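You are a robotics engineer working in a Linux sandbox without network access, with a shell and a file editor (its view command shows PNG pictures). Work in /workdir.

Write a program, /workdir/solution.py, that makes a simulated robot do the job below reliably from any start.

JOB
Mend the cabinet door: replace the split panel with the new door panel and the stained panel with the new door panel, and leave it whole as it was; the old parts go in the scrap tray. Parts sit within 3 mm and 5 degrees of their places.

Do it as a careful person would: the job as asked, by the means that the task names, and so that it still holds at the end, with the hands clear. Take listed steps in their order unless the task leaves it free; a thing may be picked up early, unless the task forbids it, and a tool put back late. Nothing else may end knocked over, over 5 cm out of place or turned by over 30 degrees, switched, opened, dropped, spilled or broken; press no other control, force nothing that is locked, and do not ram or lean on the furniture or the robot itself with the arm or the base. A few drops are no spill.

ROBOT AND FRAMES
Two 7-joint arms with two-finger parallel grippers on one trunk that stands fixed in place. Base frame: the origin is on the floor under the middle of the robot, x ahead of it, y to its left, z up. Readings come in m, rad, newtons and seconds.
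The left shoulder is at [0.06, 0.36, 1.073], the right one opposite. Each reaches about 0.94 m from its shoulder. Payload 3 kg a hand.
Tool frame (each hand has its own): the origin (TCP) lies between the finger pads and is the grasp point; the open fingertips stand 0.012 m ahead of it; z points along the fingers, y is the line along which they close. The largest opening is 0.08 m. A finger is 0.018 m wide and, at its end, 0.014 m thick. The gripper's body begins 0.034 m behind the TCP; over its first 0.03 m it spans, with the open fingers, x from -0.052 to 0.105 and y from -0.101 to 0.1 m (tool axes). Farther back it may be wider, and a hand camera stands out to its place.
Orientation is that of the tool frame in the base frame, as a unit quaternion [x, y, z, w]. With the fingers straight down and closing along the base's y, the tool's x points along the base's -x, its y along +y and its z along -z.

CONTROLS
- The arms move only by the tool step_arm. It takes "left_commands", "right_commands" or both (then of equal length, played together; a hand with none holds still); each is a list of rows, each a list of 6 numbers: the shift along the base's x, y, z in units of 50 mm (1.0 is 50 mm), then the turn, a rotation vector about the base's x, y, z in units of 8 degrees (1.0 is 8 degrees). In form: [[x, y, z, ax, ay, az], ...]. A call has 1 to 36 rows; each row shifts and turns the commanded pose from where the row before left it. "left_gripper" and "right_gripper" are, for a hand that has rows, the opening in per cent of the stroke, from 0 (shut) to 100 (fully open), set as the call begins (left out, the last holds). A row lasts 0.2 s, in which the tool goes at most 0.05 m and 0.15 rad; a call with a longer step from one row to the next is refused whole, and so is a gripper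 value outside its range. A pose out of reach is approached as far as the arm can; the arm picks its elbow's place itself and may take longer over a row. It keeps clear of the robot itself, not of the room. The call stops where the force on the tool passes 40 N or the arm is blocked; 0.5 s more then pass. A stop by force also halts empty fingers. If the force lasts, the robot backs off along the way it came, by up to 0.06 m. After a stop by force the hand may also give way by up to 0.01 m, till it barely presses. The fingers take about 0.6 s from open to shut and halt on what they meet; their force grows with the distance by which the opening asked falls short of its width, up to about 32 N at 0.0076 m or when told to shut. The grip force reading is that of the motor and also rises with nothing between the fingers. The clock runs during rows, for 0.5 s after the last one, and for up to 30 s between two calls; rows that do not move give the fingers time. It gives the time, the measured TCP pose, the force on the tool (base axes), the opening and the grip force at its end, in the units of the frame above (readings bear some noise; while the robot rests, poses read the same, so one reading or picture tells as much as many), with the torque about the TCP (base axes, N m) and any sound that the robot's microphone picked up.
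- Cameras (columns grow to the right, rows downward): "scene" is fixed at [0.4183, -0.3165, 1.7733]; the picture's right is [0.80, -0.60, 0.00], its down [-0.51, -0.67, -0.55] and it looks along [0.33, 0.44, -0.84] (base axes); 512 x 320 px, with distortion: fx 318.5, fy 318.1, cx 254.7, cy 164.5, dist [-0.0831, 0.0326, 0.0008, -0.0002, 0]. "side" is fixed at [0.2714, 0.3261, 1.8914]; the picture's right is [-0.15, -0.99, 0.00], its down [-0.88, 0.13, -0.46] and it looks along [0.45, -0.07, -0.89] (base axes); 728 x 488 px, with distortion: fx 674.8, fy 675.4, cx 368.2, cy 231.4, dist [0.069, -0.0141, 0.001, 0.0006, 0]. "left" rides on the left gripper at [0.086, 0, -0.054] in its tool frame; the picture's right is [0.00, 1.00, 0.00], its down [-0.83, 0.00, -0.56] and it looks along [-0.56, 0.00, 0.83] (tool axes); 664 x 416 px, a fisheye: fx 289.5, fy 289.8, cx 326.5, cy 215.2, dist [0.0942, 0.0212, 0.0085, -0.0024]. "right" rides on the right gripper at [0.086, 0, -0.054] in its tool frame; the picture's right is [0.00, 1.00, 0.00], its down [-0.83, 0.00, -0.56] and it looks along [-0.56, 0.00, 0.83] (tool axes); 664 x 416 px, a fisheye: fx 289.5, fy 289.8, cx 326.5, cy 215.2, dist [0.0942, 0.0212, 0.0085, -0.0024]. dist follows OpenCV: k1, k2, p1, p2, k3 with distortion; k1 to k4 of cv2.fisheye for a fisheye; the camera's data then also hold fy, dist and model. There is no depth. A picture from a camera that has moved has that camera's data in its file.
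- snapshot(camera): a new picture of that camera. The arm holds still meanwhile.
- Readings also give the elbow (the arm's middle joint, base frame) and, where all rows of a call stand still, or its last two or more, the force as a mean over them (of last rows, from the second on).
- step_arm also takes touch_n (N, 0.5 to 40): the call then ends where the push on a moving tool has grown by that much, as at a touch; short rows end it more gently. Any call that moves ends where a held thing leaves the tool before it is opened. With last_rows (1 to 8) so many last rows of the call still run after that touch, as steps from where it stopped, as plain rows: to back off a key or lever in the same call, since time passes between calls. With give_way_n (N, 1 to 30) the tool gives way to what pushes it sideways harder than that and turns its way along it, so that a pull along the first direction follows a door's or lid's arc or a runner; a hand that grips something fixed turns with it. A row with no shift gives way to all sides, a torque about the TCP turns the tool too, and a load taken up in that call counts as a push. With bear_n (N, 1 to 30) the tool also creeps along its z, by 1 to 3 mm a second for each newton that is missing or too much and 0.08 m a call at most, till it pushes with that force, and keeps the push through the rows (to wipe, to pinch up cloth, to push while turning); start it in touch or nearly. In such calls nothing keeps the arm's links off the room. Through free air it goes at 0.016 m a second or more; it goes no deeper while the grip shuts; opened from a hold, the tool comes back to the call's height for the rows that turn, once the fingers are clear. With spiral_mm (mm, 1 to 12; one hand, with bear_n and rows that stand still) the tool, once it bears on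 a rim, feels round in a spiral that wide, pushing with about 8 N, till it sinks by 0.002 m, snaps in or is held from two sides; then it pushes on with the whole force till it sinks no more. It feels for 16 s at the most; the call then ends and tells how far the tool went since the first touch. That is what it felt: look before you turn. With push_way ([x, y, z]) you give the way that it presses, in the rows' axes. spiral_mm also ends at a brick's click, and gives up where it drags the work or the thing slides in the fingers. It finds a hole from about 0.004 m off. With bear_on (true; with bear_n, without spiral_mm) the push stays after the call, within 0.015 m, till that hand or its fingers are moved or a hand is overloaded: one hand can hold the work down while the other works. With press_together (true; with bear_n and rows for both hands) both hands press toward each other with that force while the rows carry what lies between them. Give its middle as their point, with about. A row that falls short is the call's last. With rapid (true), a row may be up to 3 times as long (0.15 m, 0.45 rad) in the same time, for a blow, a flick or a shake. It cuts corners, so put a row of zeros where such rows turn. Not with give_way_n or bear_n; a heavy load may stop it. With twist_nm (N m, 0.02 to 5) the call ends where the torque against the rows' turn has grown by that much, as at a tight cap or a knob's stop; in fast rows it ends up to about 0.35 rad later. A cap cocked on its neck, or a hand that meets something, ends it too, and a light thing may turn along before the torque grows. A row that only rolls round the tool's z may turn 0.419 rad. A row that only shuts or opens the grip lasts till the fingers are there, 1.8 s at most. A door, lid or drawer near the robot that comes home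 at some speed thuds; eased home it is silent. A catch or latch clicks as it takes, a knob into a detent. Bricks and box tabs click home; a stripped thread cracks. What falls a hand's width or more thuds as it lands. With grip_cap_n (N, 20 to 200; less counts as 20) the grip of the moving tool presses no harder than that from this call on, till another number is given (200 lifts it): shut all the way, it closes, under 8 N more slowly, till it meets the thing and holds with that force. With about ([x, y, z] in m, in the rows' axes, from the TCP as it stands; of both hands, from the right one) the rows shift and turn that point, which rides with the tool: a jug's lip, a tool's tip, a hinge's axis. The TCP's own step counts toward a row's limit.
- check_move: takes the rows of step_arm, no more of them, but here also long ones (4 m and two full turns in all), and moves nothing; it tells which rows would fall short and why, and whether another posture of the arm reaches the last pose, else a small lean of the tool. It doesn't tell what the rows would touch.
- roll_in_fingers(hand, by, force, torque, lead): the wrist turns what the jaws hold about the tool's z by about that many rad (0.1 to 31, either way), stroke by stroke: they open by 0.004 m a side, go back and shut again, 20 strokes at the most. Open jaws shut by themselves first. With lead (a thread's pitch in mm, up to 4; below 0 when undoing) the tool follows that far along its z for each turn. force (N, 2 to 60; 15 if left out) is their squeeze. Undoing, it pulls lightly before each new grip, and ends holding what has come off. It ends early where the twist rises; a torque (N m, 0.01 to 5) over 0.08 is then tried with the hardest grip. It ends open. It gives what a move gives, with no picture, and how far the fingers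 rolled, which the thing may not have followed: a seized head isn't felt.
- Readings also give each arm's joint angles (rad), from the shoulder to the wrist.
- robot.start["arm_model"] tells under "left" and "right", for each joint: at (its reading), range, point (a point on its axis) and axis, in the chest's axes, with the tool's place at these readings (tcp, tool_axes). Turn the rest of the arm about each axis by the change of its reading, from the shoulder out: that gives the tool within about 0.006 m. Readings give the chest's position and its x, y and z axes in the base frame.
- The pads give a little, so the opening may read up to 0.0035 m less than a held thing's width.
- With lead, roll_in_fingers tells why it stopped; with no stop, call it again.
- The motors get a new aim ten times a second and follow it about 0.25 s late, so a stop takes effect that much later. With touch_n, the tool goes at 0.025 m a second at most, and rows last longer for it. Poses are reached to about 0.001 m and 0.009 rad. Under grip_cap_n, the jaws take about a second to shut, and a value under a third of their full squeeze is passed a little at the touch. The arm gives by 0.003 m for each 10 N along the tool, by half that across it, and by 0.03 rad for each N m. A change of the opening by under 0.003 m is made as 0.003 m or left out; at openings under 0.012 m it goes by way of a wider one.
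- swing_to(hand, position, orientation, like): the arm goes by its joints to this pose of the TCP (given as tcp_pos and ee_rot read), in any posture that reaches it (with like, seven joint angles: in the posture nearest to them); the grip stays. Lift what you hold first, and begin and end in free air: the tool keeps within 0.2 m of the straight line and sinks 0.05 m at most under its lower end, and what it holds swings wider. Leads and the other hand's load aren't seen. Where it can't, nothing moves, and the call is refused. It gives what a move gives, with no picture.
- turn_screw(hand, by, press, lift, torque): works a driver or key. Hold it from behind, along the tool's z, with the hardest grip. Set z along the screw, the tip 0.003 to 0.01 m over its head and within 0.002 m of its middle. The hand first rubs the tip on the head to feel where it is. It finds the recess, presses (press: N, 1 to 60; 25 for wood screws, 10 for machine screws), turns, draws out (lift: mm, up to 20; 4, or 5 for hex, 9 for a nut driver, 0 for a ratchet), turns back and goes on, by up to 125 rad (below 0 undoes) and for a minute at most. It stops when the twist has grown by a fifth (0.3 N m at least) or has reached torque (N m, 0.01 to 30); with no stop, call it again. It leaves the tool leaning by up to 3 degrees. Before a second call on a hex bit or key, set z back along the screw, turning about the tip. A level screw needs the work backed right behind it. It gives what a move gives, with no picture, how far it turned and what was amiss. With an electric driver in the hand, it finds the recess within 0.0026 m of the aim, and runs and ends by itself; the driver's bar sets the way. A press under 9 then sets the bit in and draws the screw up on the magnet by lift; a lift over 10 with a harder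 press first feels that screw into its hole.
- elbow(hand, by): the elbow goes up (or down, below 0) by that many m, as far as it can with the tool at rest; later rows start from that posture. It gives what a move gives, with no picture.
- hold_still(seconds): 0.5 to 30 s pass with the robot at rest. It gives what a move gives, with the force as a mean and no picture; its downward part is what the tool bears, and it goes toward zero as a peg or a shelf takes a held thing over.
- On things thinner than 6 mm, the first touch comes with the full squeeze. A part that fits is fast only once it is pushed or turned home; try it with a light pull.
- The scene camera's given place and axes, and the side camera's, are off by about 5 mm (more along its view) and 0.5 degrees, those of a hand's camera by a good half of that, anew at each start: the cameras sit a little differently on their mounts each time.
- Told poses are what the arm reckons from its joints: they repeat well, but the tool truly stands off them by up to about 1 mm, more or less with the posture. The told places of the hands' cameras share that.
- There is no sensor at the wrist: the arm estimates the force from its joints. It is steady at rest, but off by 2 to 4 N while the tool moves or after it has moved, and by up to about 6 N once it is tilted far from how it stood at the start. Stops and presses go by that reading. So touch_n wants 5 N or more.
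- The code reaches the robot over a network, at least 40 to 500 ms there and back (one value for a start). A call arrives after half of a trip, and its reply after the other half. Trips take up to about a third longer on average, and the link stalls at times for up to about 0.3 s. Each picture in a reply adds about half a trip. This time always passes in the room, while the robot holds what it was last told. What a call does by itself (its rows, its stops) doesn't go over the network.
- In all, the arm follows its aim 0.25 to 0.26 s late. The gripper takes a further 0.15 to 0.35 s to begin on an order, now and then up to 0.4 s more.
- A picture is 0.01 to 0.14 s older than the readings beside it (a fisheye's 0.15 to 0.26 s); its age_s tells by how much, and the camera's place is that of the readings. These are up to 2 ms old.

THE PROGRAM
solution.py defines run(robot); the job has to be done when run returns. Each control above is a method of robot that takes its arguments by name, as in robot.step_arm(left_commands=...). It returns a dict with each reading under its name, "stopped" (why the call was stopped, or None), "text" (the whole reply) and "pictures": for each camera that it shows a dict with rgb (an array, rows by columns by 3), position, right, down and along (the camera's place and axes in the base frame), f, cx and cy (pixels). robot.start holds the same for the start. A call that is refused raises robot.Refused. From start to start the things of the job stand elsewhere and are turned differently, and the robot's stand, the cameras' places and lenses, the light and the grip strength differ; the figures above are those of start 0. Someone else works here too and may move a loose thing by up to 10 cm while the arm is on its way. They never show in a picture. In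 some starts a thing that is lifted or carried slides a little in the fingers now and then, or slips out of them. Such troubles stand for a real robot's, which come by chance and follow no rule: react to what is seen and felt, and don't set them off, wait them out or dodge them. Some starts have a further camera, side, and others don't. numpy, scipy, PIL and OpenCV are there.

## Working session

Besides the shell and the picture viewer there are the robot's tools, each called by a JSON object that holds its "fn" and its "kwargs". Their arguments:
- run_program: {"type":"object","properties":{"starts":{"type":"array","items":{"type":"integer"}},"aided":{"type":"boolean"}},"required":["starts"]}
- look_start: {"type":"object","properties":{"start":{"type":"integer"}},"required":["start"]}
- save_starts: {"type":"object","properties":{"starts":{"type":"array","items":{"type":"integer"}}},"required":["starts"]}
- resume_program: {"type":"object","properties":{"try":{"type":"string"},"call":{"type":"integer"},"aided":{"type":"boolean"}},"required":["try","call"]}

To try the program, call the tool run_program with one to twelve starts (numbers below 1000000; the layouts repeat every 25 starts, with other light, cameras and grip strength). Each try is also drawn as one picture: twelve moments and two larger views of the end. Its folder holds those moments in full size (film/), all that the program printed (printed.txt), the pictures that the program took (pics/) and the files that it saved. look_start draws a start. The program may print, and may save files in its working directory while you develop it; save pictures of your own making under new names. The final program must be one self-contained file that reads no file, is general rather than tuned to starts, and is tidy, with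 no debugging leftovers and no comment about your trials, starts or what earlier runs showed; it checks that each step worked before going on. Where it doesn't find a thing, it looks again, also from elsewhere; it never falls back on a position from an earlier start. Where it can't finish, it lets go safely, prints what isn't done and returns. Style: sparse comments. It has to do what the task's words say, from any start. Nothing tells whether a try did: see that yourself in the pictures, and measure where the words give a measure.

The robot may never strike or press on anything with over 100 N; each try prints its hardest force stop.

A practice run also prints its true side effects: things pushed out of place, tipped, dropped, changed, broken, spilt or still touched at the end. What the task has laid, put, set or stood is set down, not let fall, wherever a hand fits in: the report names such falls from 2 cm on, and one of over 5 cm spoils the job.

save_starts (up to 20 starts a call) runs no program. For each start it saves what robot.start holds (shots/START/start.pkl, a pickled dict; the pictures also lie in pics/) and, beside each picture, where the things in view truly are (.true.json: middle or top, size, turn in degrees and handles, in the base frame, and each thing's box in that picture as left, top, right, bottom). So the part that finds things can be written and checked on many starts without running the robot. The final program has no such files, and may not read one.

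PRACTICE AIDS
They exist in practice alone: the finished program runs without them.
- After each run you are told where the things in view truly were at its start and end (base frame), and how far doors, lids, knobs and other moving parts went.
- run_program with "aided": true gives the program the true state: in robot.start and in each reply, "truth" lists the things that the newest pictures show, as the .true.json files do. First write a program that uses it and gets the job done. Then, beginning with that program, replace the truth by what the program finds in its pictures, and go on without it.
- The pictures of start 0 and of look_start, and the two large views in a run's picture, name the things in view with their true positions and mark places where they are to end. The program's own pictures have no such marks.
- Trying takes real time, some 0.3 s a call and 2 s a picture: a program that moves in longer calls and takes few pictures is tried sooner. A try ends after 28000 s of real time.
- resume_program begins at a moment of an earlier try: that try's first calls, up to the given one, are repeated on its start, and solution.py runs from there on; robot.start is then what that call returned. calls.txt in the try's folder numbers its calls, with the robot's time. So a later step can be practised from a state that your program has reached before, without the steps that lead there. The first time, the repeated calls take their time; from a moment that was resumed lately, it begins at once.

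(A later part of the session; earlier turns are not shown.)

```bash
cd /workdir; cat src/f_job.py
```

```text
# ---------------------------------------------------------------- the job

LEAN = 30
SWAY = (0.0012, 0, 0), (0, 0.0012, 0)


class Job(Retriever):
    def persist(self, step, *arguments):
        """Carry a step out, from wherever an earlier attempt left things."""
        self.blocked, self.leeway = [], 0.004
        for attempt in range(8):
            try:
                if not self.held:
                    self.work_with(self.cell.left)
                return step(*arguments, attempt)
            except Miss as miss:
                note('MISS', step.__name__, miss)
                last = miss
        raise Trouble(last)

    def aside(self, attempt):
        """A different small offset for each attempt at a narrow fit."""
        return 0.0012 * np.array([(0, 0), (0.5, -1), (-0.5, 1), (0, 0), (-1, -0.5), (1, 0.5), (0, -2), (0, 2)][attempt])

    def find_damage(self, attempt):
        """The seats of the split and the stained panel."""
        view = self.look_at_front((0, 0.04, -0.04)[attempt % 3])
        marks = [marking(view, panel) for panel in self.panels]
        note('marks', np.round(marks, 3), 'door', mm(self.door), 'mounts', mm(self.arm.mount.pose), mm(self.eye.mount.pose))
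        sound, split, stained = np.argsort(marks)
        if not marks[sound] < MARKED < marks[split]:
            raise Miss("the damaged panels cannot be told from the sound one")
        self.blemishes = {panel: blemish(view, panel) for panel in self.panels}
        return split, stained

    # Opening the door

    def in_hole(self, peg):
        if peg is not self.held:
            self.find(peg)
            x, y, z = carry(inv(self.frame.pose @ PEG_SEATS[self.pegs.index(peg)]), peg.pose[:3, 3])
            peg.rest_on(self.frame if x > -0.02 and np.hypot(y, z) < 0.006 else None)
        return peg.base is self.frame

    def draw_peg(self, peg, attempt):
        if self.in_hole(peg):
            self.grasp(peg)
            if not self.shove(self.door @ PEG_SEATS[self.pegs.index(peg)] @ shift(-0.032), pace=0.003):
                self.let_go(self.frame)
                raise Miss("a peg does not come out")
        self.pick(peg)
        self.set_down()

    def lift_rail(self, attempt):
        self.find(self.rail)
        if self.held or self.rail.pose[2, 3] > self.bench[2, 3] + 0.07:
            self.pick(self.rail)
            self.set_down()

    def line_up(self, seat, attempt, ways=(0, 180)):
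        """Bring the held part over its seat and measure it there. Gives its pose when seated, if the hand fits there."""
        part = self.held

        def fitting():
            return self.facings(part, seat, inv(part.local), self.arm.gap, ways=ways)

        facing = (fitting() + [np.eye(4)])[0]
        self.bring(raised(self.door @ seat @ facing, self.clear_height(part, self.door @ seat, 0.028)))
        if not self.inspect(attempt):
            raise Miss("the held part cannot be made out")
        if not any(np.allclose(T, facing) for T in fitting()):
            self.set_down()
            self.leeway = 0.006
            raise Miss("the part had shifted in the fingers")
        return self.frame.pose @ seat @ facing

    def scrap_places(self, half):
        """Where the foot of a panel with these half sizes can go in the tray, the best place first."""
        tray = self.tray.pose @ turn("z", 180 * (self.tray.pose[0, 0] < 0))
        taken = np.array([carry(inv(tray), p.pose[:3, 3])[1] for p in self.panels if p.base is self.tray])
        rows = sorted((0.047, 0, -0.047, 0.024, -0.024), key=lambda y: np.maximum(0, 0.09 - abs(y - taken)).sum())
        for yaw, y, x in product((0, -10, -20, 10, 20), rows, (0.066, 0.058, 0.035)):
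            foot = shift(x, y, TRAY_FLOOR + 0.012 * any(abs(y - taken) < 0.042 + half[1])) @ turn("z", yaw)
            if (abs(carry(foot, lattice((0, -2 * half[2] - 0.01), (-half[1], half[1]), 0))) < (0.082, 0.095, 1)).all():
                yield tray @ foot

    def lay_down_path(self, foot, local, height, low):
        """Tool poses: with the panel leaning on its foot, then as the open lower finger lets it sink."""
        path = [foot @ shift(z=0.002) @ turn("y", -LEAN) @ shift(z=height / 2) @ inv(local)]
        start = inv(foot) @ path[0]
        ledge = carry(start, [0, 0.04 * np.sign(-start[0, 1]), PAD_Z[0]])
        radius, first = np.hypot(ledge[0], ledge[2]), np.arctan2(-ledge[0], ledge[2])
        for angle in np.linspace(first, np.arccos(low / radius), 4)[1:]:
            path.append(foot @ shift(-radius * np.sin(angle) - ledge[0], 0, radius * np.cos(angle) - ledge[2]) @ start)
        pivot = foot @ shift(-radius * np.sin(angle), 0, radius * np.cos(angle))
        overhang = max(height - radius, 0)
        return path + [pivot @ shift(-0.013 - overhang, 0, 0.002) @ turn("y", 7) @ inv(pivot) @ path[-1]]

    def hanging_panel(self):
        """A box round the held panel that lies about in line with the fingers: its pose in the hand, and its half sizes."""
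        twins = [self.held.local @ T for T in turns((0, 180), "x", (0, 90, 180, 270))]
        local = min(twins, key=lambda T: T[2, 2] - self.arm.side * T[0, 1])
        tip = np.degrees(np.arcsin(local[2, 1]))
        local = local @ turn("x", tip - np.clip(tip, -8, 8))
        return local, abs(inv(local) @ self.held.local)[:3, :3] @ PANEL_HALF

    def carry_low(self):
        """Carry the held panel along the door's front, just above the bench and behind the rail."""
        def lane(y, height):
            local, half = self.hanging_panel()
            return self.bench @ shift(-0.092, y, height) @ turn("y", -13) @ shift(z=half[2]) @ inv(local)

        panel, first = self.held, np.clip(carry(inv(self.bench), self.held.pose[:3, 3])[1], -0.11, 0.03)
        self.approach(self.rail, lambda: [lane(first, 0.065)])
        for height in 0.012, 0.026:
            path = [lane(y, height) for y in np.linspace(first, -0.11, 9)]
            if all(self.suits(T, self.arm.gap, margin=0.004) and self.room_for(panel, T @ panel.local) > 0.004 for T in path):
                note('lane', height)
                if self.arm.move(path[0], pace=0.005, touch_n=8):
                    self.arm.travel(path[-1], pace=0.03)
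                self.check_grip()
                break
        self.go(lane(-0.25, 0.066))

    def scrap_plan(self):
        """The tool's path that lays the held panel in the tray, and where the panel will then lie."""
        local, half = self.hanging_panel()
        for stretch, low, foot in product((0.7, 0.71), (0.029, 0.033, 0.04, 0.05), list(self.scrap_places(half))):
            path = self.lay_down_path(foot, local, 2 * half[2], low)
            if (all(self.arm.reaches(T, stretch) for T in path + [raised(path[0], 0.08)])
                    and all(self.room_at(T, 0.08, ignore=self.panels) > 0.002 for T in path)):
                note('locate scrap', low, mm(inv(self.tray.pose) @ foot), stretch)
                return path, foot @ shift(0.0145 - half[2], 0, PANEL_HALF[0]) @ turn("y", -90) @ inv(local) @ self.held.local
        raise Trouble("the scrap tray is out of reach")

    def shows_in_tray(self, panel):
        """Search a picture of the tray's floor for an old panel's blemish."""
        before, view = panel.pose, self.look()
        places = [self.tray.pose @ shift(x, y, 0.014) @ turn("z", yaw) @ turn("y", 90)
                  for x, y, yaw in mesh((-0.036, 0.036, 7), (-0.06, 0.06, 11), range(0, 180, 15))]
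        for panel.pose in sorted(places, key=lambda place: apart(place, before)[0] - 0.2 * abs(place[:3, 2] @ before[:3, 2])):
            if self.recognise(panel, [view]) > 0.92:
                note('match tray', round(self.recognise(panel, [view]), 2), mm(inv(before) @ panel.pose)[:3])
                return True
        note('locate tray: not in it')
        panel.pose = before
        return False

    def in_tray(self, panel):
        if panel not in self.things:
            self.go(shift(*self.tray.pose[:3, 3]) @ shift(-0.13, 0.05, 0.2) @ DOWN, 0.08)
            if self.shows_in_tray(panel):
                self.things.append(panel)
        self.find(panel)
        if self.within_tray(panel):
            panel.rest_on(self.tray)
        return panel.base is self.tray

    def scrap(self, index, attempt):
        def hover():
            return [raised(self.scrap_plan()[0][0], 0.065)]

        panel, seat = self.panels[index], PANEL_SEATS[index]
        if panel.base is None and not attempt:
            self.lose(panel)
        if self.in_tray(panel):
            return
        self.pick(panel)
        if np.linalg.norm((panel.pose - self.door @ seat)[:2, 3]) < 0.02:
            self.inspect(attempt)
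        if carry(inv(self.bench), panel.pose[:3, 3])[1] > -0.18:
            self.carry_low()
        self.approach(self.tray, hover)
        if self.arm is self.cell.left and (attempt or self.held_gap < 0.008) and self.inspect(attempt):
            self.go(*hover())
        arm, (path, lying) = self.arm, self.scrap_plan()
        if arm.move(raised(path[0], 0.012), pace=0.01, touch_n=8):
            arm.move(path[0], pace=0.002, touch_n=6)
        self.check_grip()
        note('feed tray', round(1000 * (arm.pose[2, 3] - path[0][2, 3]), 1))
        if arm.pose[2, 3] > path[0][2, 3] + 0.03:
            arm.travel(raised(path[0], 0.08), pace=0.01)
            raise Miss("the panel does not come down in the tray")
        self.release(panel)
        for opening in 0.03, 0.055, 0.08:
            arm.move(opening=opening, wait=1)
        arm.move(*path[1:], pace=0.004, touch_n=10, wait=2)
        arm.travel(raised(arm.aim, 0.09), pace=0.02)
        panel.pose = lying
        if not self.shows_in_tray(panel):
            self.lose(panel)
        if not self.in_tray(panel):
            raise Miss("an old panel is not in the tray")

    # Closing it

    def settle(self, seat, goal, height, slack):
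        """Let go of the held part if it is down in its seat; otherwise take it out again."""
        part = self.held
        short = part.pose[2, 3] - goal[2, 3]
        note('feed short', round(short * 1000, 1))
        if short > slack:
            self.shove(raised(part.pose, height - short), pace=0.005)
            raise Miss("the part caught on its way in")
        if self.arm.gap > 0.03:  # The lower fingertip lets the rail down in front of the panels.
            self.arm.grip(self.arm.gap + 0.008)
            back = self.arm.aim @ shift(z=-0.014)
            self.arm.move(back, raised(back, -0.018), pace=0.003, touch_n=8)
        self.let_go(self.frame)
        part.local = seat

    def seated(self, part, seat, view):
        """Whether a view of the door's front shows a part down in its seat."""
        score = best_fit(part, [self.frame.pose @ raised(seat, height) for height in (0, 0.007, 0.016)],
                         lambda: share(fit([(view, part)], {part: (0, 0.5, 4, 2, 0, 0)}, self.things)))
        proud = part.points()[:, 2].max() - Thing(part.solids, seat, self.frame).points()[:, 2].max()
        note('seated', round(score, 2), mm(inv(seat) @ part.local), round(1000 * proud, 1))
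        if score < 0.35:
            self.lose(part)
        return score >= 0.35 and proud < 0.0035

    def fit_panel(self, panel, index, attempt):
        seat = PANEL_SEATS[index]
        self.pick(panel, seat)
        goal, side = self.line_up(seat, attempt), np.sign(seat[1, 3])
        # The panel's foot passes the stile's top, the muntins' tops and the end of the stile's slot.
        entries = [(0.149, 0.141, 0), (0.113, 0.106, 0.0003), (0.106, 0.098, -0.0008)] if side else [(0.113, 0.104, 0)]
        aim, path = shift(*self.aside(attempt)) @ goal, []
        for top, bottom, y in entries:
            path += [shift(0, side * y, top) @ aim] + wiggle(shift(0, side * y, top) @ aim, shift(0, side * y, bottom) @ aim, *SWAY)
        self.arm.travel(raised(path[0], 0.005) @ inv(panel.local), pace=0.01)
        self.shove(*path, raised(aim, -0.0015), pace=0.003, touch_n=9)
        self.settle(seat, goal, entries[0][0] + 0.005, 0.0045)
        if not self.seated(panel, seat, self.look_at_front(seat[1, 3])):
            raise Miss("a new panel is not down in its seat")
        panel.local = seat

    def fit_rail(self, attempt):
        rail = self.rail
        self.pick(rail, RAIL_SEAT)
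        goal = self.line_up(RAIL_SEAT, attempt, (0, 180) if rail.pose[:3, 1] @ self.heading.pose[:3, 1] > 0 else (180, 0))
        aim = shift(self.aside(attempt)[0]) @ self.frame.pose @ RAIL_SEAT
        facing, short = inv(self.frame.pose @ RAIL_SEAT) @ goal, 0.028 * (self.arm.gap > 0.03)

        def pose(y, height, tilt):
            return aim @ shift(0, y, height) @ turn("x", tilt) @ facing

        # One end goes in first and is drawn against its stile, which lines the other end up.
        self.arm.travel(pose(0.003, 0.059, 3) @ inv(rail.local), pace=0.01)
        if self.shove(*wiggle(pose(0.003, 0.055, 3), pose(0.003, 0.046, 3), *SWAY), pose(0.003, 0.042, 3), pace=0.002, touch_n=9):
            self.shove(pose(-0.0018, 0.042, 3), pace=0.0006, touch_n=6)
            y = carry(inv(aim), rail.pose[:3, 3])[1] - 0.0005
            note('rail y', round(y * 1000, 1))
            self.shove(*wiggle(pose(y, 0.042, 3), pose(y, 0.035, 0), SWAY[0], (0, 0, 0)), pose(y + 0.0005, short - 0.0015, 0),
                       pace=0.002, touch_n=12)
        self.gauge([self.look()])
        self.settle(RAIL_SEAT, raised(goal, short), 0.06 - short, 0.002)
        if not self.seated(rail, RAIL_SEAT, self.look_at_front()):
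            raise Miss("the rail is not down in its seat")
        rail.local = RAIL_SEAT
        if self.heading.pose[1, 1] < 0 and attempt < 6:
            raise Miss("the rail went in the wrong way round")

    def start_peg(self, peg):
        """Take a peg from the bench and push it into its hole as far as the grip will. True if it snapped home."""
        arm, seat = self.arm, PEG_SEATS[self.pegs.index(peg)]
        self.pick(peg)
        if apart(peg.local, inv(PEG_GRIP))[1] > 20:
            self.set_down()
            raise Miss("a peg had to be taken anew")
        self.bring(self.door @ seat @ shift(-0.036))
        self.gauge([self.look()])
        hole = self.frame.pose @ seat

        def depth():
            return carry(inv(hole), peg.pose[:3, 3])[0]

        def along(distance):
            return shift(*distance * hole[:3, 0]) @ peg.pose

        arm.travel(hole @ shift(-0.025) @ inv(peg.local), pace=0.006)
        self.shove(*wiggle(hole @ shift(-0.022), hole @ shift(-0.011), SWAY[1], (0, 0, 0.0012)), hole @ shift(-0.008), pace=0.002, touch_n=9)
        for _ in range(2):
            if depth() < -0.0105:
                arm.move(wait=2, bear_n=9, spiral_mm=3, push_way=hole[:3, 0].tolist())
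        self.check_grip()
        note('peg depth', round(depth() * 1000, 1))
        if depth() < -0.0115:
            self.shove(along(-0.032 - depth()), pace=0.004)
            raise Miss("a peg does not enter its hole")
        self.shove(along(0.003 - depth()), pace=0.0015, touch_n=12)
        snapped = arm.heard("snap")
        note('snap', snapped)
        self.shove(along(-0.0015), pace=0.003)
        self.let_go(self.frame)
        return snapped

    def fit_peg(self, peg, attempt):
        arm, seat = self.arm, PEG_SEATS[self.pegs.index(peg)]
        snapped = not self.in_hole(peg) and self.start_peg(peg)
        above = raised(self.door @ seat @ PEG_GRIP, 0.055)
        self.go(above, 0.036)
        # The side of the shut fingers presses it home.
        home, back = self.frame.pose @ seat @ shift(-0.029, 0, 0.003), self.standing_out(peg, self.look()) + 0.008
        self.go(home @ shift(-back, 0, 0.03) @ DOWN, 0)
        if arm.move(home @ shift(-back) @ DOWN, pace=0.004, touch_n=8):
            arm.move(home @ shift(0.009) @ DOWN, pace=0.0015, touch_n=min(28 + 5 * attempt, 38))
            snapped |= arm.heard("snap")
            note('snap', arm.heard("snap"))
        arm.travel(home @ shift(-back, 0, 0.01) @ DOWN, pace=0.005)
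        self.go(above, 0.036)
        if self.standing_out(peg, self.look()) > (0.0015 if snapped or attempt > 1 else 0):
            raise Miss("a peg does not go home")

    def check_door(self, attempt):
        view = self.look_at_front((0, 0.04, -0.04)[attempt % 3], 0.14)
        marks = [marking(view, Thing(PANEL, self.frame.pose @ seat)) for seat in PANEL_SEATS]
        note('marks', np.round(marks, 3))
        if max(marks) > MARKED:
            raise Miss("a panel in the door does not look sound")

    def steps(self):
        """The job's steps, as (what it is, method, arguments)."""
        split, stained = self.persist(self.find_damage)
        first, second = sorted(self.spares, key=lambda p: p.pose[0, 3])
        return [("draw the first peg", self.draw_peg, self.pegs[0]),
                ("draw the second peg", self.draw_peg, self.pegs[1]),
                ("lift the rail off", self.lift_rail),
                ("scrap the split panel", self.scrap, split),
                ("fit the first new panel", self.fit_panel, first, split),
                ("scrap the stained panel", self.scrap, stained),
                ("fit the second new panel", self.fit_panel, second, stained),
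                ("put the rail back", self.fit_rail),
                ("put the first peg back", self.fit_peg, self.pegs[0]),
                ("put the second peg back", self.fit_peg, self.pegs[1]),
                ("check the door", self.check_door)]

    def can_wait(self, step, *arguments):
        """Whether a step that is held up may be left till the others are done."""
        return not self.held and (step == self.fit_peg or step == self.scrap and not self.panels[arguments[0]].base)

    def mend(self):
        steps, waiting = [("find the parts and mend the door",)], 0
        try:
            self.persist(self.survey)
            steps = self.steps()
            while steps:
                try:
                    self.persist(*steps[0][1:])
                    steps, waiting = steps[1:], 0
                except Trouble as trouble:
                    note('MISS waits', trouble)
                    steps, waiting = steps[1:] + steps[:1], waiting + 1
                    if waiting == len(steps) or not self.can_wait(*steps[-1][1:]):
                        raise
        except Trouble as trouble:
            self.stand_down()
            print(f"Stopped because {trouble}. Not done: {', '.join(step[0] for step in steps)}.")


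def run(robot):
    Job(robot).mend()
```

```bash
cd /workdir; cat src/e_hand.py src/e2_fallen.py
```

```text
# ---------------------------------------------------------------- handling

FINGERTIP = 0.0142
SPARE = 0.022
PEG_GRIP = shift(-0.0125, 0, 0.003) @ DOWN


def grips_from_top(solids, width, depths, offsets, tilts, tip=0):
    """Grips on the faces of an upright part, as (tool pose, width), the deepest and straightest first."""
    def cost(choice):
        depth, offset, tilt, yaw = choice
        return -250 * depth + 50 * abs(offset) + abs(tilt - 0.1) / 15 + yaw / 400

    part = Thing(solids, turn("x", tip))
    grips = [turn("z", yaw) @ shift(0, offset, part.points()[:, 2].max() - depth) @ turn("x", tilt) @ ALONG
             for depth, offset, tilt, yaw in sorted(product(depths, offsets, tilts, (0, 180)), key=cost)]
    return [(inv(part.pose) @ grip, width) for grip in grips if room([Thing(PALM, grip)], [part]) > 0.0015]


def peg_grip(yaw, tilt):
    """A grip on a lying peg, and the width that the fingers have to span."""
    slant, tip = abs(np.sin(np.radians(yaw))), np.radians(tilt)
    x, width = (-0.0125, 0.0148) if slant < 0.1 else (-0.009, 0.023) if slant < 0.9 else (0.0005, 0.04)
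    return shift(x, 0, FINGERTIP * np.cos(tip) + 0.009 * abs(np.sin(tip)) - PEG_REST) @ turn("z", yaw) @ turn("y", tilt) @ DOWN, width


def squared(grip):
    """What a slanting grip on a peg becomes as the shutting pads turn the peg square to them."""
    yaw, pivot = np.degrees(np.arctan2(-grip[0, 1], grip[1, 1])), shift(*grip[:3, 3])
    return pivot @ turn("z", 180 * round(yaw / 180) - yaw) @ inv(pivot) @ grip


PEG_GRIPS = [peg_grip(yaw, tilt) for tilt in (0, -30, 30, -45, 45) for yaw in (0, 180, 90, -90, 30, -30, 150, -150, 50, -50, 130, -130)]
EDGE_GRIPS = [(turn("z", 180) @ shift(-0.0055, offset) @ turn("z", 15) @ turn("y", -90) @ ALONG, 0.041) for offset in (0, -0.015, 0.015)]
RAIL_GRIPS = grips_from_top(RAIL, 0.021, (0.025, 0.018, 0.012), (0, 0.03, -0.03, 0.075, -0.075), (0, 20)) + EDGE_GRIPS
PANEL_GRIPS = grips_from_top(PANEL, 0.012, (0.027, 0.023, 0.018, 0.012), (0, 0.012, -0.012, 0.02, -0.02, 0.023, -0.023), (0, 12, 20, -12))
CROSS_GRIPS = [grip for tip in (90, -90) for grip in grips_from_top(PANEL, 0.012, (0.025, 0.018), (0, 0.025, -0.025), (0,), tip)]


class Handler(Scene):
    """Picking parts up and putting them down."""

    def suits(self, tool, gap, ignore=(), stretch=0.71, margin=0.001):
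        return all(self.arm.reaches(T, stretch) and self.room_at(T, gap, ignore) > margin
                   for T in (tool, tool @ shift(z=-0.02), tool @ shift(z=-0.05)))

    def facings(self, part, seat, grip, width, margin=0.001, ways=(0, 180)):
        """The ways round in which a grip lets the hand take a part to its seat."""
        seat = raised(self.door @ seat, 0.04 * (width > 0.03))  # Under a rail's edge a finger needs room.
        return [T for T in turns(ways) if self.suits(seat @ T @ grip, width + SPARE, [part], margin=margin)]

    def choose(self, part, seat=None):
        """The best grip, width and opening, if any, that suit the part where it lies, and at its seat if one is given."""
        if part.solids is PEG:
            if part.base is self.frame:
                return PEG_GRIP, 0.0145, 0.0145 + SPARE
            grips = PEG_GRIPS
        else:
            grips = RAIL_GRIPS if part.solids is RAIL else PANEL_GRIPS + CROSS_GRIPS
            twins = turns((0, 180), "x", (0, 180) if part.solids is PANEL else (0,))
            part.pose = max((part.pose @ twin for twin in twins), key=lambda T: 4 * T[2, 2] - 2 * T[0, 2] + T[0, 0] + T[2, 0])
        limits = (0.69, self.leeway), (0.708, self.leeway), (0.708, 0.002)
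        for again, spare, way, (stretch, margin), (grip, width) in product((False, True), (SPARE, 0.008), (0, 180), limits, grips):
            if (again == any(grip is other for other in self.blocked) and self.suits(part.pose @ grip, width + spare, [part], stretch, 0.002)
                    and (seat is None or self.facings(part, seat, grip, width, margin, [way]))):
                return grip, width, width + spare
        return None

    def take(self, part, grip, width):
        """Count a part as held if the shut fingers stand as far apart as it is wide."""
        if part.solids is PEG and self.arm.gap < 0.018:
            grip, width = squared(grip), 0.0145
        if abs(self.arm.gap - width) < 0.003:
            part.base, part.local, self.held, self.held_gap = self.arm, inv(grip), part, self.arm.gap
            self.heading.rest_on(self.arm if part is self.rail else None)
            self.blocked = []
        return self.held is part

    def grasp(self, part, seat=None):
        def plan():
            choice = self.choose(part, seat)
            if not choice:
                raise Miss("a part lies where the fingers cannot take it")
            return choice

        def hover():
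            grip, _, opening = plan()
            return part.pose @ grip @ shift(z=-0.065), opening

        arm = self.arm
        self.find(part)
        view = self.approach(part.base or part, hover)
        if part.base is self.stand and share(fit([(view, part)], {part: (0.7, 5, 0.5, 0, 0.7, 0.7)}, self.things)) < 0.35:
            self.lose(part)
            raise Miss("a new panel is not in the stand")
        if part.base is self.frame and part.solids is PEG:
            self.standing_out(part, view)
        self.realign(*hover())
        grip, width, opening = plan()
        tool = part.pose @ grip
        note('grip', mm(grip @ inv(ALONG)), width, round(opening, 3))
        arm.travel(tool @ shift(z=-0.04), pace=0.01, opening=opening)
        if arm.move(tool, pace=0.004, touch_n=9) or apart(arm.pose, tool)[0] < 0.002:
            arm.grip(0)
            if self.take(part, grip, width):
                return
        if arm.gap < 0.003:
            self.lose(part)
        else:
            self.blocked.append(grip)
        arm.grip(opening)
        arm.travel(tool @ shift(z=-0.065), pace=0.01)
        raise Miss("the fingers missed the part")

    def pick(self, part, seat=None):
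        """Have a part in the hand, clear of everything."""
        if self.held is not part:
            self.grasp(part, seat)
            if not self.shove(raised(part.pose, self.clear_height(part, part.pose)), pace=0.006):
                raise Miss("a part caught as it was lifted")

    def shove(self, *goals, **options):
        """Move the held part through some poses. True if nothing stopped it."""
        done = self.arm.move(*[goal @ inv(self.held.local) for goal in goals], **options)
        self.check_grip()
        return done

    def bring(self, goal):
        local = self.held.local
        self.go(goal @ inv(local))
        if self.held.local is not local:
            self.go(goal @ inv(self.held.local))

    def let_go(self, base=None):
        self.release(self.held, base)
        self.arm.grip(self.arm.gap + SPARE)
        self.arm.travel(self.arm.aim @ shift(z=-0.06), pace=0.01)

    def resting_places(self, part):
        if part.solids is PANEL:
            return [self.stand.pose @ seat @ T for T in turns((0, 180)) for seat in STAND_SEATS]
        if part.solids is RAIL:
            stance = shift(z=0.021) if self.arm.gap < 0.03 else shift(z=0.0105) @ turn("y", -90)
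            return [self.bench @ shift(-0.123, y) @ T @ stance for T in turns((0, 180)) for y in (0, -0.03, 0.03, -0.06, 0.06, -0.09, 0.09)]
        side = SIDES[self.pegs.index(part)]
        spots = [(-0.097, 0.225), (-0.115, 0.225), (-0.097, 0.26)] + list(product((-0.08, -0.122), (0.16, 0.12, 0.08, 0.05, 0.2)))
        places = [self.bench @ shift(x, side * y, PEG_REST) for x, y in spots]
        return sorted(places, key=lambda place: -min(self.room_at(place @ PEG_GRIPS[0][0] @ shift(z=-0.008), 0.037), 0.0095))

    def set_down(self):
        """Put the held part on the first of its resting places that is free."""
        part, arm = self.held, self.arm

        def tool_at(place):
            tool = place @ inv(part.local)
            return raised(tool, max(0, self.bench[2, 3] + FINGERTIP - tool[2, 3]))

        for place in self.resting_places(part):
            if self.room_for(part, place) < (0.0005 if part.solids is PANEL else 0.004) or not self.suits(tool_at(place), arm.gap + SPARE):
                continue
            above = raised(place, max(self.clear_height(part, place), 0.035))
            self.bring(above)
            if part.solids is not PANEL:
                self.gauge([self.look()])
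            tool = tool_at(place)
            if arm.move(above @ inv(part.local), raised(tool, 0.01), pace=0.005, touch_n=8):
                arm.move(tool, pace=0.002, touch_n=7)
            self.check_grip()
            if arm.pose[2, 3] > tool[2, 3] + 0.004:
                self.shove(above, pace=0.005)
                continue
            self.let_go()
            part.pose = place
            score = self.match(part, [self.look()])
            note('match set', round(score, 2), mm(inv(place) @ part.pose))
            if score < 0.5:
                self.hunt(part)
            return
        raise Trouble("there is no free place to put a part down")

    def standing_out(self, peg, view):
        """How far a peg in the door stands out of its seat."""
        seat = PEG_SEATS[self.pegs.index(peg)]
        score = best_fit(peg, self.berths(peg), lambda: share(fit([(view, peg)], {peg: (3, 0, 0, 0, 0, 0)}, self.things)))
        note('peg out', round(score, 2), mm(inv(seat) @ peg.local)[0])
        if score < 0.3:
            self.lose(peg)
            raise Miss("a peg is not in its hole")
        return seat[0, 3] - peg.local[0, 3]

    def stand_down(self):
        """Put down whatever is held, and take the hand away."""
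        arm = self.arm
        with suppress(Trouble):
            if self.held:
                self.set_down()
        with suppress(Trouble):
            if self.held:
                arm.move(raised(arm.aim, self.bench[2, 3] - arm.aim[2, 3]), pace=0.004, touch_n=6)
                self.let_go()
            arm.travel(raised(arm.aim, max(0, 1.08 - arm.aim[2, 3])), pace=0.02)


# ---------------------------------------------------------------- parts that have fallen flat

BRINK_GRIPS = grips_from_top(PANEL, 0.012, (0.022, 0.017, 0.012), (0, 0.012, -0.012), (0, 15, -15))
PRESSES = [turn("z", yaw) @ shift(near, 0, height) @ turn("y", tilt) @ DOWN
           for tilt, near, height in ((0, 0, 0.0105), (20, 0.008, 0.013), (32, 0.018, 0.0137)) for yaw in range(0, 360, 20)]


class Retriever(Handler):
    """Getting hold of parts that have fallen flat."""

    def half(self, part):
        return PANEL_HALF if part.solids is PANEL else RAIL_HALF

    def stance(self, part):
        """The opening of the fingers as they press on a part."""
        return 0.04 if part.solids is PANEL else 0.012

    def inland(self, pose):
        """How far a pose lies behind the bench's front edge."""
        return carry(inv(self.bench), pose[:3, 3])[0] - BENCH_EDGE

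    def footprint(self, pose):
        """Axes on the bench under a lying part, with x along the part's z."""
        pose = pose @ turn("z", 180 * (pose[2, 0] > 0)) @ turn("y", -90)
        return raised(level(pose), self.bench[2, 3] - pose[2, 3])

    def flattened(self, part, pose):
        return self.footprint(pose) @ shift(z=self.half(part)[0]) @ turn("y", 90)

    def free(self, arm, part, tool, gap, margin):
        """Whether a hand can work at a pose close to the bench."""
        bodies = (arm.body(raised(tool, z), gap) for z in (0, 0.05, 0.1))
        return (arm.reaches(tool, 0.712 - margin) and arm.reaches(raised(tool, 0.05), 0.712 - margin)
                and all(room(body, self.without(part)) > margin and room_among(body, self.clutter) > margin for body in bodies))

    def brink_grips(self, arm, panel, pose, margin):
        """The grips of a level hand on a lying panel that overhangs the bench's front edge."""
        others = self.without(panel) + [Thing(BENCH, self.bench)]
        for (grip, _), twin in product(BRINK_GRIPS, turns([0], "x", (0, 180))) if self.inland(pose) < 0.03 else []:
            tool = self.flattened(panel, pose) @ twin @ grip
            across, _, ahead = carry(inv(tool), arm.shoulder)
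            # The wrist bends this far only when the hand is turned towards its camera's side.
            if (tool[0, 2] > 0.75 and 18 < np.degrees(np.arctan2(across, -ahead)) < 70 and arm.reaches(tool)
                    and room(arm.body(tool, 0.034), others) > margin):
                yield inv(pose) @ tool

    def takeable(self, arm, part, pose, margin):
        if part.solids is PANEL:
            return any(True for _ in self.brink_grips(arm, part, pose, 1.5 * margin - 0.002))
        return any(self.free(arm, part, self.flattened(part, pose) @ turn("z", 180) @ grip, width + SPARE, margin)
                   and self.facings(part, RAIL_SEAT, grip, width) for grip, width in EDGE_GRIPS)

    def pressing(self, part, pose, press):
        """The tool pose with the fingertips on the middle of a lying part."""
        top = pose[2, 3] + 1 / max(abs(pose[2, :3]) / self.half(part))
        return raised(self.footprint(pose), top - self.bench[2, 3]) @ press

    def way_out(self, part, arms):
        """An arm, and the shortest way over the bench to where the part lies flat and that arm can take it."""
        start, flat = part.pose, self.lies_flat(part)
        twists, limit = ((-1, 0, 1), 0.016) if part.solids is PANEL else ((0,), 0.025)
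        queue, ways = [(2 * k, (k, 0, 0, 0), None, -1) for k in range(len(arms))], {None: []}
        while queue:
            cost, node, parent, least = heappop(queue)
            if node in ways:
                continue
            arm, (k, x, y, twist) = arms[node[0]], node
            pose = shift(*start[:3, 3] + [0.01 * x, 0.015 * y, 0]) @ turn("z", 15 * twist) @ shift(*-start[:3, 3]) @ start
            over = max(0, min(limit, self.inland(start)) - self.inland(pose))
            pose = shift(over) @ pose
            gap = min(self.room_for(part, pose), room_among([Thing(part.solids, pose)], self.clutter))
            if gap < least or over > 0.009 or parent and (np.linalg.norm(self.beyond - pose[:3, 3], axis=1) < 0.025).any():
                continue
            ways[node] = ways[parent] + [pose]
            if not any(self.free(arm, part, self.pressing(part, pose, press), self.stance(part), 0.004) for press in PRESSES):
                continue
            if parent and (self.takeable(arm, part, pose, 0.007) if flat else self.room_for(part, self.flattened(part, pose)) > 0.006):
                return arm, ways[node]
            for dx, dy, turned in product((-1, 0, 1), (-1, 0, 1), twists):
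                if abs(twist + turned) < 7:
                    length = np.linalg.norm((dx, dy, turned)) + 0.8 * dx + (gap < 0.002) * (5 + 20 * abs(turned))
                    heappush(queue, (cost + length, (k, x + dx, y + dy, twist + turned), node, min(0.004, gap - 0.0005)))
        raise Trouble("a fallen part is out of reach")

    def lies_flat(self, part):
        return abs(part.pose[2, 0]) > 0.99 and part.pose[2, 3] < self.bench[2, 3] + self.half(part)[0] + 0.005

    def drag(self, part, arm, way):
        """Press on a lying part and slide it as far along its way as one hold allows."""
        def stretch(press):
            return list(takewhile(lambda tool: self.free(arm, part, tool, self.stance(part), 0.004),
                                  (self.pressing(part, pose, press) for pose in way)))

        press = max(PRESSES, key=lambda press: len(stretch(press)))
        path = stretch(press)
        note('locate drag', arm.name, len(way), len(path), mm(inv(DOWN) @ press), mm(self.footprint(way[0])), mm(self.footprint(way[len(path) - 1])))
        self.work_with(arm)
        self.go(raised(path[0], 0.05), self.stance(part))
        if self.match(part, [self.look()]) < 0.45:
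            return self.hunt(part)
        first = self.pressing(part, part.pose, press)
        if apart(first, path[0])[0] > 0.015:
            return
        arm.travel(raised(first, 0.015), pace=0.01)
        arm.move(raised(first, -0.006), pace=0.002, touch_n=7)
        before, under = self.flattened(part, part.pose), inv(arm.pose)
        arm.move(*[raised(tool, arm.aim[2, 3] - tool[2, 3]) for tool in 3 * [first] + path[1:]],
                 pace=0.006, wait=1, bear_n=10, push_way=[0, 0, -1])
        after, arm.aim = self.flattened(part, arm.pose @ under @ before), arm.pose
        arm.travel(raised(arm.aim, 0.05), pace=0.01)
        view = self.look()
        lagging = [blend(after, before, lag) for lag in (0, 0.15, 0.3, 0.6)]
        guesses = lagging + [shift(*after[:3, 3] - T[:3, 3]) @ T for T in lagging[1:]]
        if best_fit(part, guesses, lambda: self.match(part, [view], (8, 8, 2, 3, 3, 8)), 0.75) < 0.58:
            self.hunt(part)

    def take_at_brink(self, panel, arm):
        grip = next(self.brink_grips(arm, panel, panel.pose, 0.002))
        tool = raised(panel.pose @ grip, 0.001)
        note('locate brink', arm.name, round(1000 * self.inland(panel.pose)), mm(tool), mm(grip))
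        self.work_with(arm)
        self.go(tool @ shift(z=-0.045), 0.034)
        if arm.move(tool, pace=0.003, touch_n=8) or apart(arm.pose, tool)[0] < 0.005:
            arm.grip(0)
            if self.take(panel, grip, 0.012):
                self.shove(raised(panel.pose, 0.11), pace=0.008)
                return
        self.lose(panel)
        arm.grip(0.034)
        arm.travel(tool @ shift(z=-0.045), pace=0.005)
        raise Miss("a lying panel did not come up")

    def hooks(self, panel):
        """The ways to tip a leaning panel up on its foot with one finger: the tool poses, and the grip that ends them."""
        for under, twist, yaw, offset in product((6.5, 4.5), turns([0], "x", (0, 90)), (0, 180), (0, 0.015, -0.015)):
            top = (abs(twist[:3, :3]) @ PANEL_HALF)[2]
            twin = max((twist @ T for T in turns((0, 180), "x", (0, 180))), key=lambda T: (panel.pose @ T)[2, [0, 2]].sum())
            foot, grip = panel.pose @ twin @ shift(z=-top), turn("z", yaw) @ shift(0, offset, top - 0.025) @ ALONG
            rise = np.degrees(np.arctan2(foot[2, 0], foot[2, 2])) - 27
            last = foot @ turn("y", rise) @ shift(z=top) @ grip
            ledge = carry(last, [0, 0.02 * np.sign(-grip[0, 1]), PAD_Z[0]])
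            path = [shift(*carry(foot @ turn("y", angle), [-0.003, grip[1, 3], 2 * top - 0.007]) - ledge) @ last
                    for angle in np.linspace(-under, rise, 5)]
            if 5 < rise < 52 and abs(foot[2, 1]) < 0.3 and self.suits(path[0], 0.04, stretch=0.7) and self.suits(last, 0.04, [panel]):
                yield path + [path[-1] @ shift(z=0.0135), last], twin @ grip

    def hook(self, panel):
        def plan():
            for found in self.hooks(panel):
                return found
            raise Miss("there is no room to tip a panel up")

        arm = self.arm
        self.approach(panel, lambda: (plan()[0][0] @ shift(z=-0.06), 0.04))
        path, grip = plan()
        note('locate hook', mm(path[0]))
        arm.travel(path[0] @ shift(z=-0.035), pace=0.01)
        if arm.move(*path[:-1], pace=0.003, touch_n=10):
            arm.move(path[-1], pace=0.005, opening=0, wait=4)
            if self.take(panel, grip, 0.012):
                self.shove(raised(panel.pose, 0.03), pace=0.006)
                return
        arm.grip(0.04)
        arm.travel(arm.aim @ shift(z=-0.06), pace=0.01)
        raise Miss("a leaning panel did not come up")

    def crosswise(self):
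        """Whether the held panel is held by a long edge."""
        return abs(self.held.local[2, 1]) > 0.8

    def swings(self, panel, seat):
        """Tool poses that stand a panel on its long edge near the bench's front, and then go round to its short edge."""
        spots = [self.bench @ shift(BENCH_EDGE + 0.075, y) @ turn("z", yaw) for y in np.arange(0.44, -0.3, -0.03) for yaw in (0, 180)]
        for spot, (grip, width), twin in product(spots, PANEL_GRIPS, turns((0, 180), "x", (0, 180))):
            held = inv(panel.local @ twin)
            pose = spot @ shift(z=PANEL_HALF[1]) @ turn("z", 90) @ turn("x", -90 * np.sign(held[1, 2]))
            first, last = pose @ held, pose @ grip
            corner = shift(*last[:3, 3] - first[:3, 3]) @ first
            if (held[0, 1] * grip[0, 1] > 0 and last[2, 3] - pose[2, 3] > 0.019 and grip[2, 3] > 0.031 and last[0, 2] > 0.7 and last[2, 2] < 0.01
                    and self.room_for(panel, pose) > 0.02 and self.facings(panel, seat, grip, width, 0.003)
                    and all(self.suits(T, 0.022, stretch=0.7, margin=0.004) for T in (first, blend(corner, last, 0.5), last))):
                yield first, corner, last, grip

    def turn_upright(self, panel, seat):
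        for first, corner, last, grip in self.swings(panel, seat):
            note('locate swing', mm(first), mm(last), mm(grip @ inv(ALONG)))
            self.go(raised(first, 0.02))
            self.arm.move(raised(first, -0.008), pace=0.002, touch_n=6)
            self.check_grip()
            self.arm.grip(0.02)
            self.arm.move(corner, pace=0.005)
            self.arm.travel(last)
            self.arm.grip(0)
            panel.local, self.held_gap = inv(grip), self.arm.gap
            self.shove(raised(panel.pose, 0.04), pace=0.006)
            return
        raise Trouble("there is no free place to turn a panel round")

    def find_groove(self, rail):
        """Tell a lying rail's lower edge by the notches beside its tenons."""
        vote = 0
        for end in SIDES:
            hovers = [self.footprint(rail.pose) @ shift(0, end * 0.13, z) @ T @ DOWN for z in (0.08, 0.14, 0.22) for T in turns((0, 180))]
            for tool in [T for T in hovers if self.suits(T, 0.08, margin=0.01)][:1]:
                self.go(tool, 0.08)
                view = self.look()
                self.match(rail, [view])
                red = 2 * view.map("red")[1::3, 1::3] - 1
                for sign, twin in zip(SIDES, turns([0], "x", (0, 180))):
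                    shown = view.backdrop(self.without(rail) + [Thing(RAIL, rail.pose @ twin)])[1] == "red"
                    vote += sign * np.sum(red * shown[:red.shape[0], :red.shape[1]])
                note('locate groove', round(vote, 1))
        rail.pose = rail.pose @ turn("x", 180 * (vote < 0))

    def retrieve(self, part, seat):
        """Bring a fallen panel or rail to where it can be gripped."""
        arms = [self.cell.left] + [self.cell.right] * (part in self.panels)
        for _ in range(8):
            if self.lies_flat(part):
                part.pose = self.flattened(part, part.pose)
            if part.solids is RAIL and abs(part.pose[2, 2]) < 0.7:
                self.find_groove(part)
            elif part.solids is RAIL:
                part.pose = part.pose @ turn("x", 180 * (part.pose[2, 2] < 0))
            if part.solids is PANEL and any(self.hooks(part)):
                return self.hook(part)
            if part.solids is PANEL and self.lies_flat(part):
                for arm in arms:
                    if self.takeable(arm, part, part.pose, 0.003):
                        return self.take_at_brink(part, arm)
            elif self.choose(part, seat):
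                return
            if part in self.panels and self.rail.base is not self.frame:
                raise Trouble("a fallen panel has to wait till the rail is off the bench")
            self.drag(part, *self.way_out(part, arms))

    def pick(self, part, seat=None):
        self.find(part)
        if part.base is None and part.solids is not PEG:
            self.retrieve(part, seat)
        super().pick(part, seat)
        if part in self.spares and self.crosswise():
            self.turn_upright(part, seat)
```

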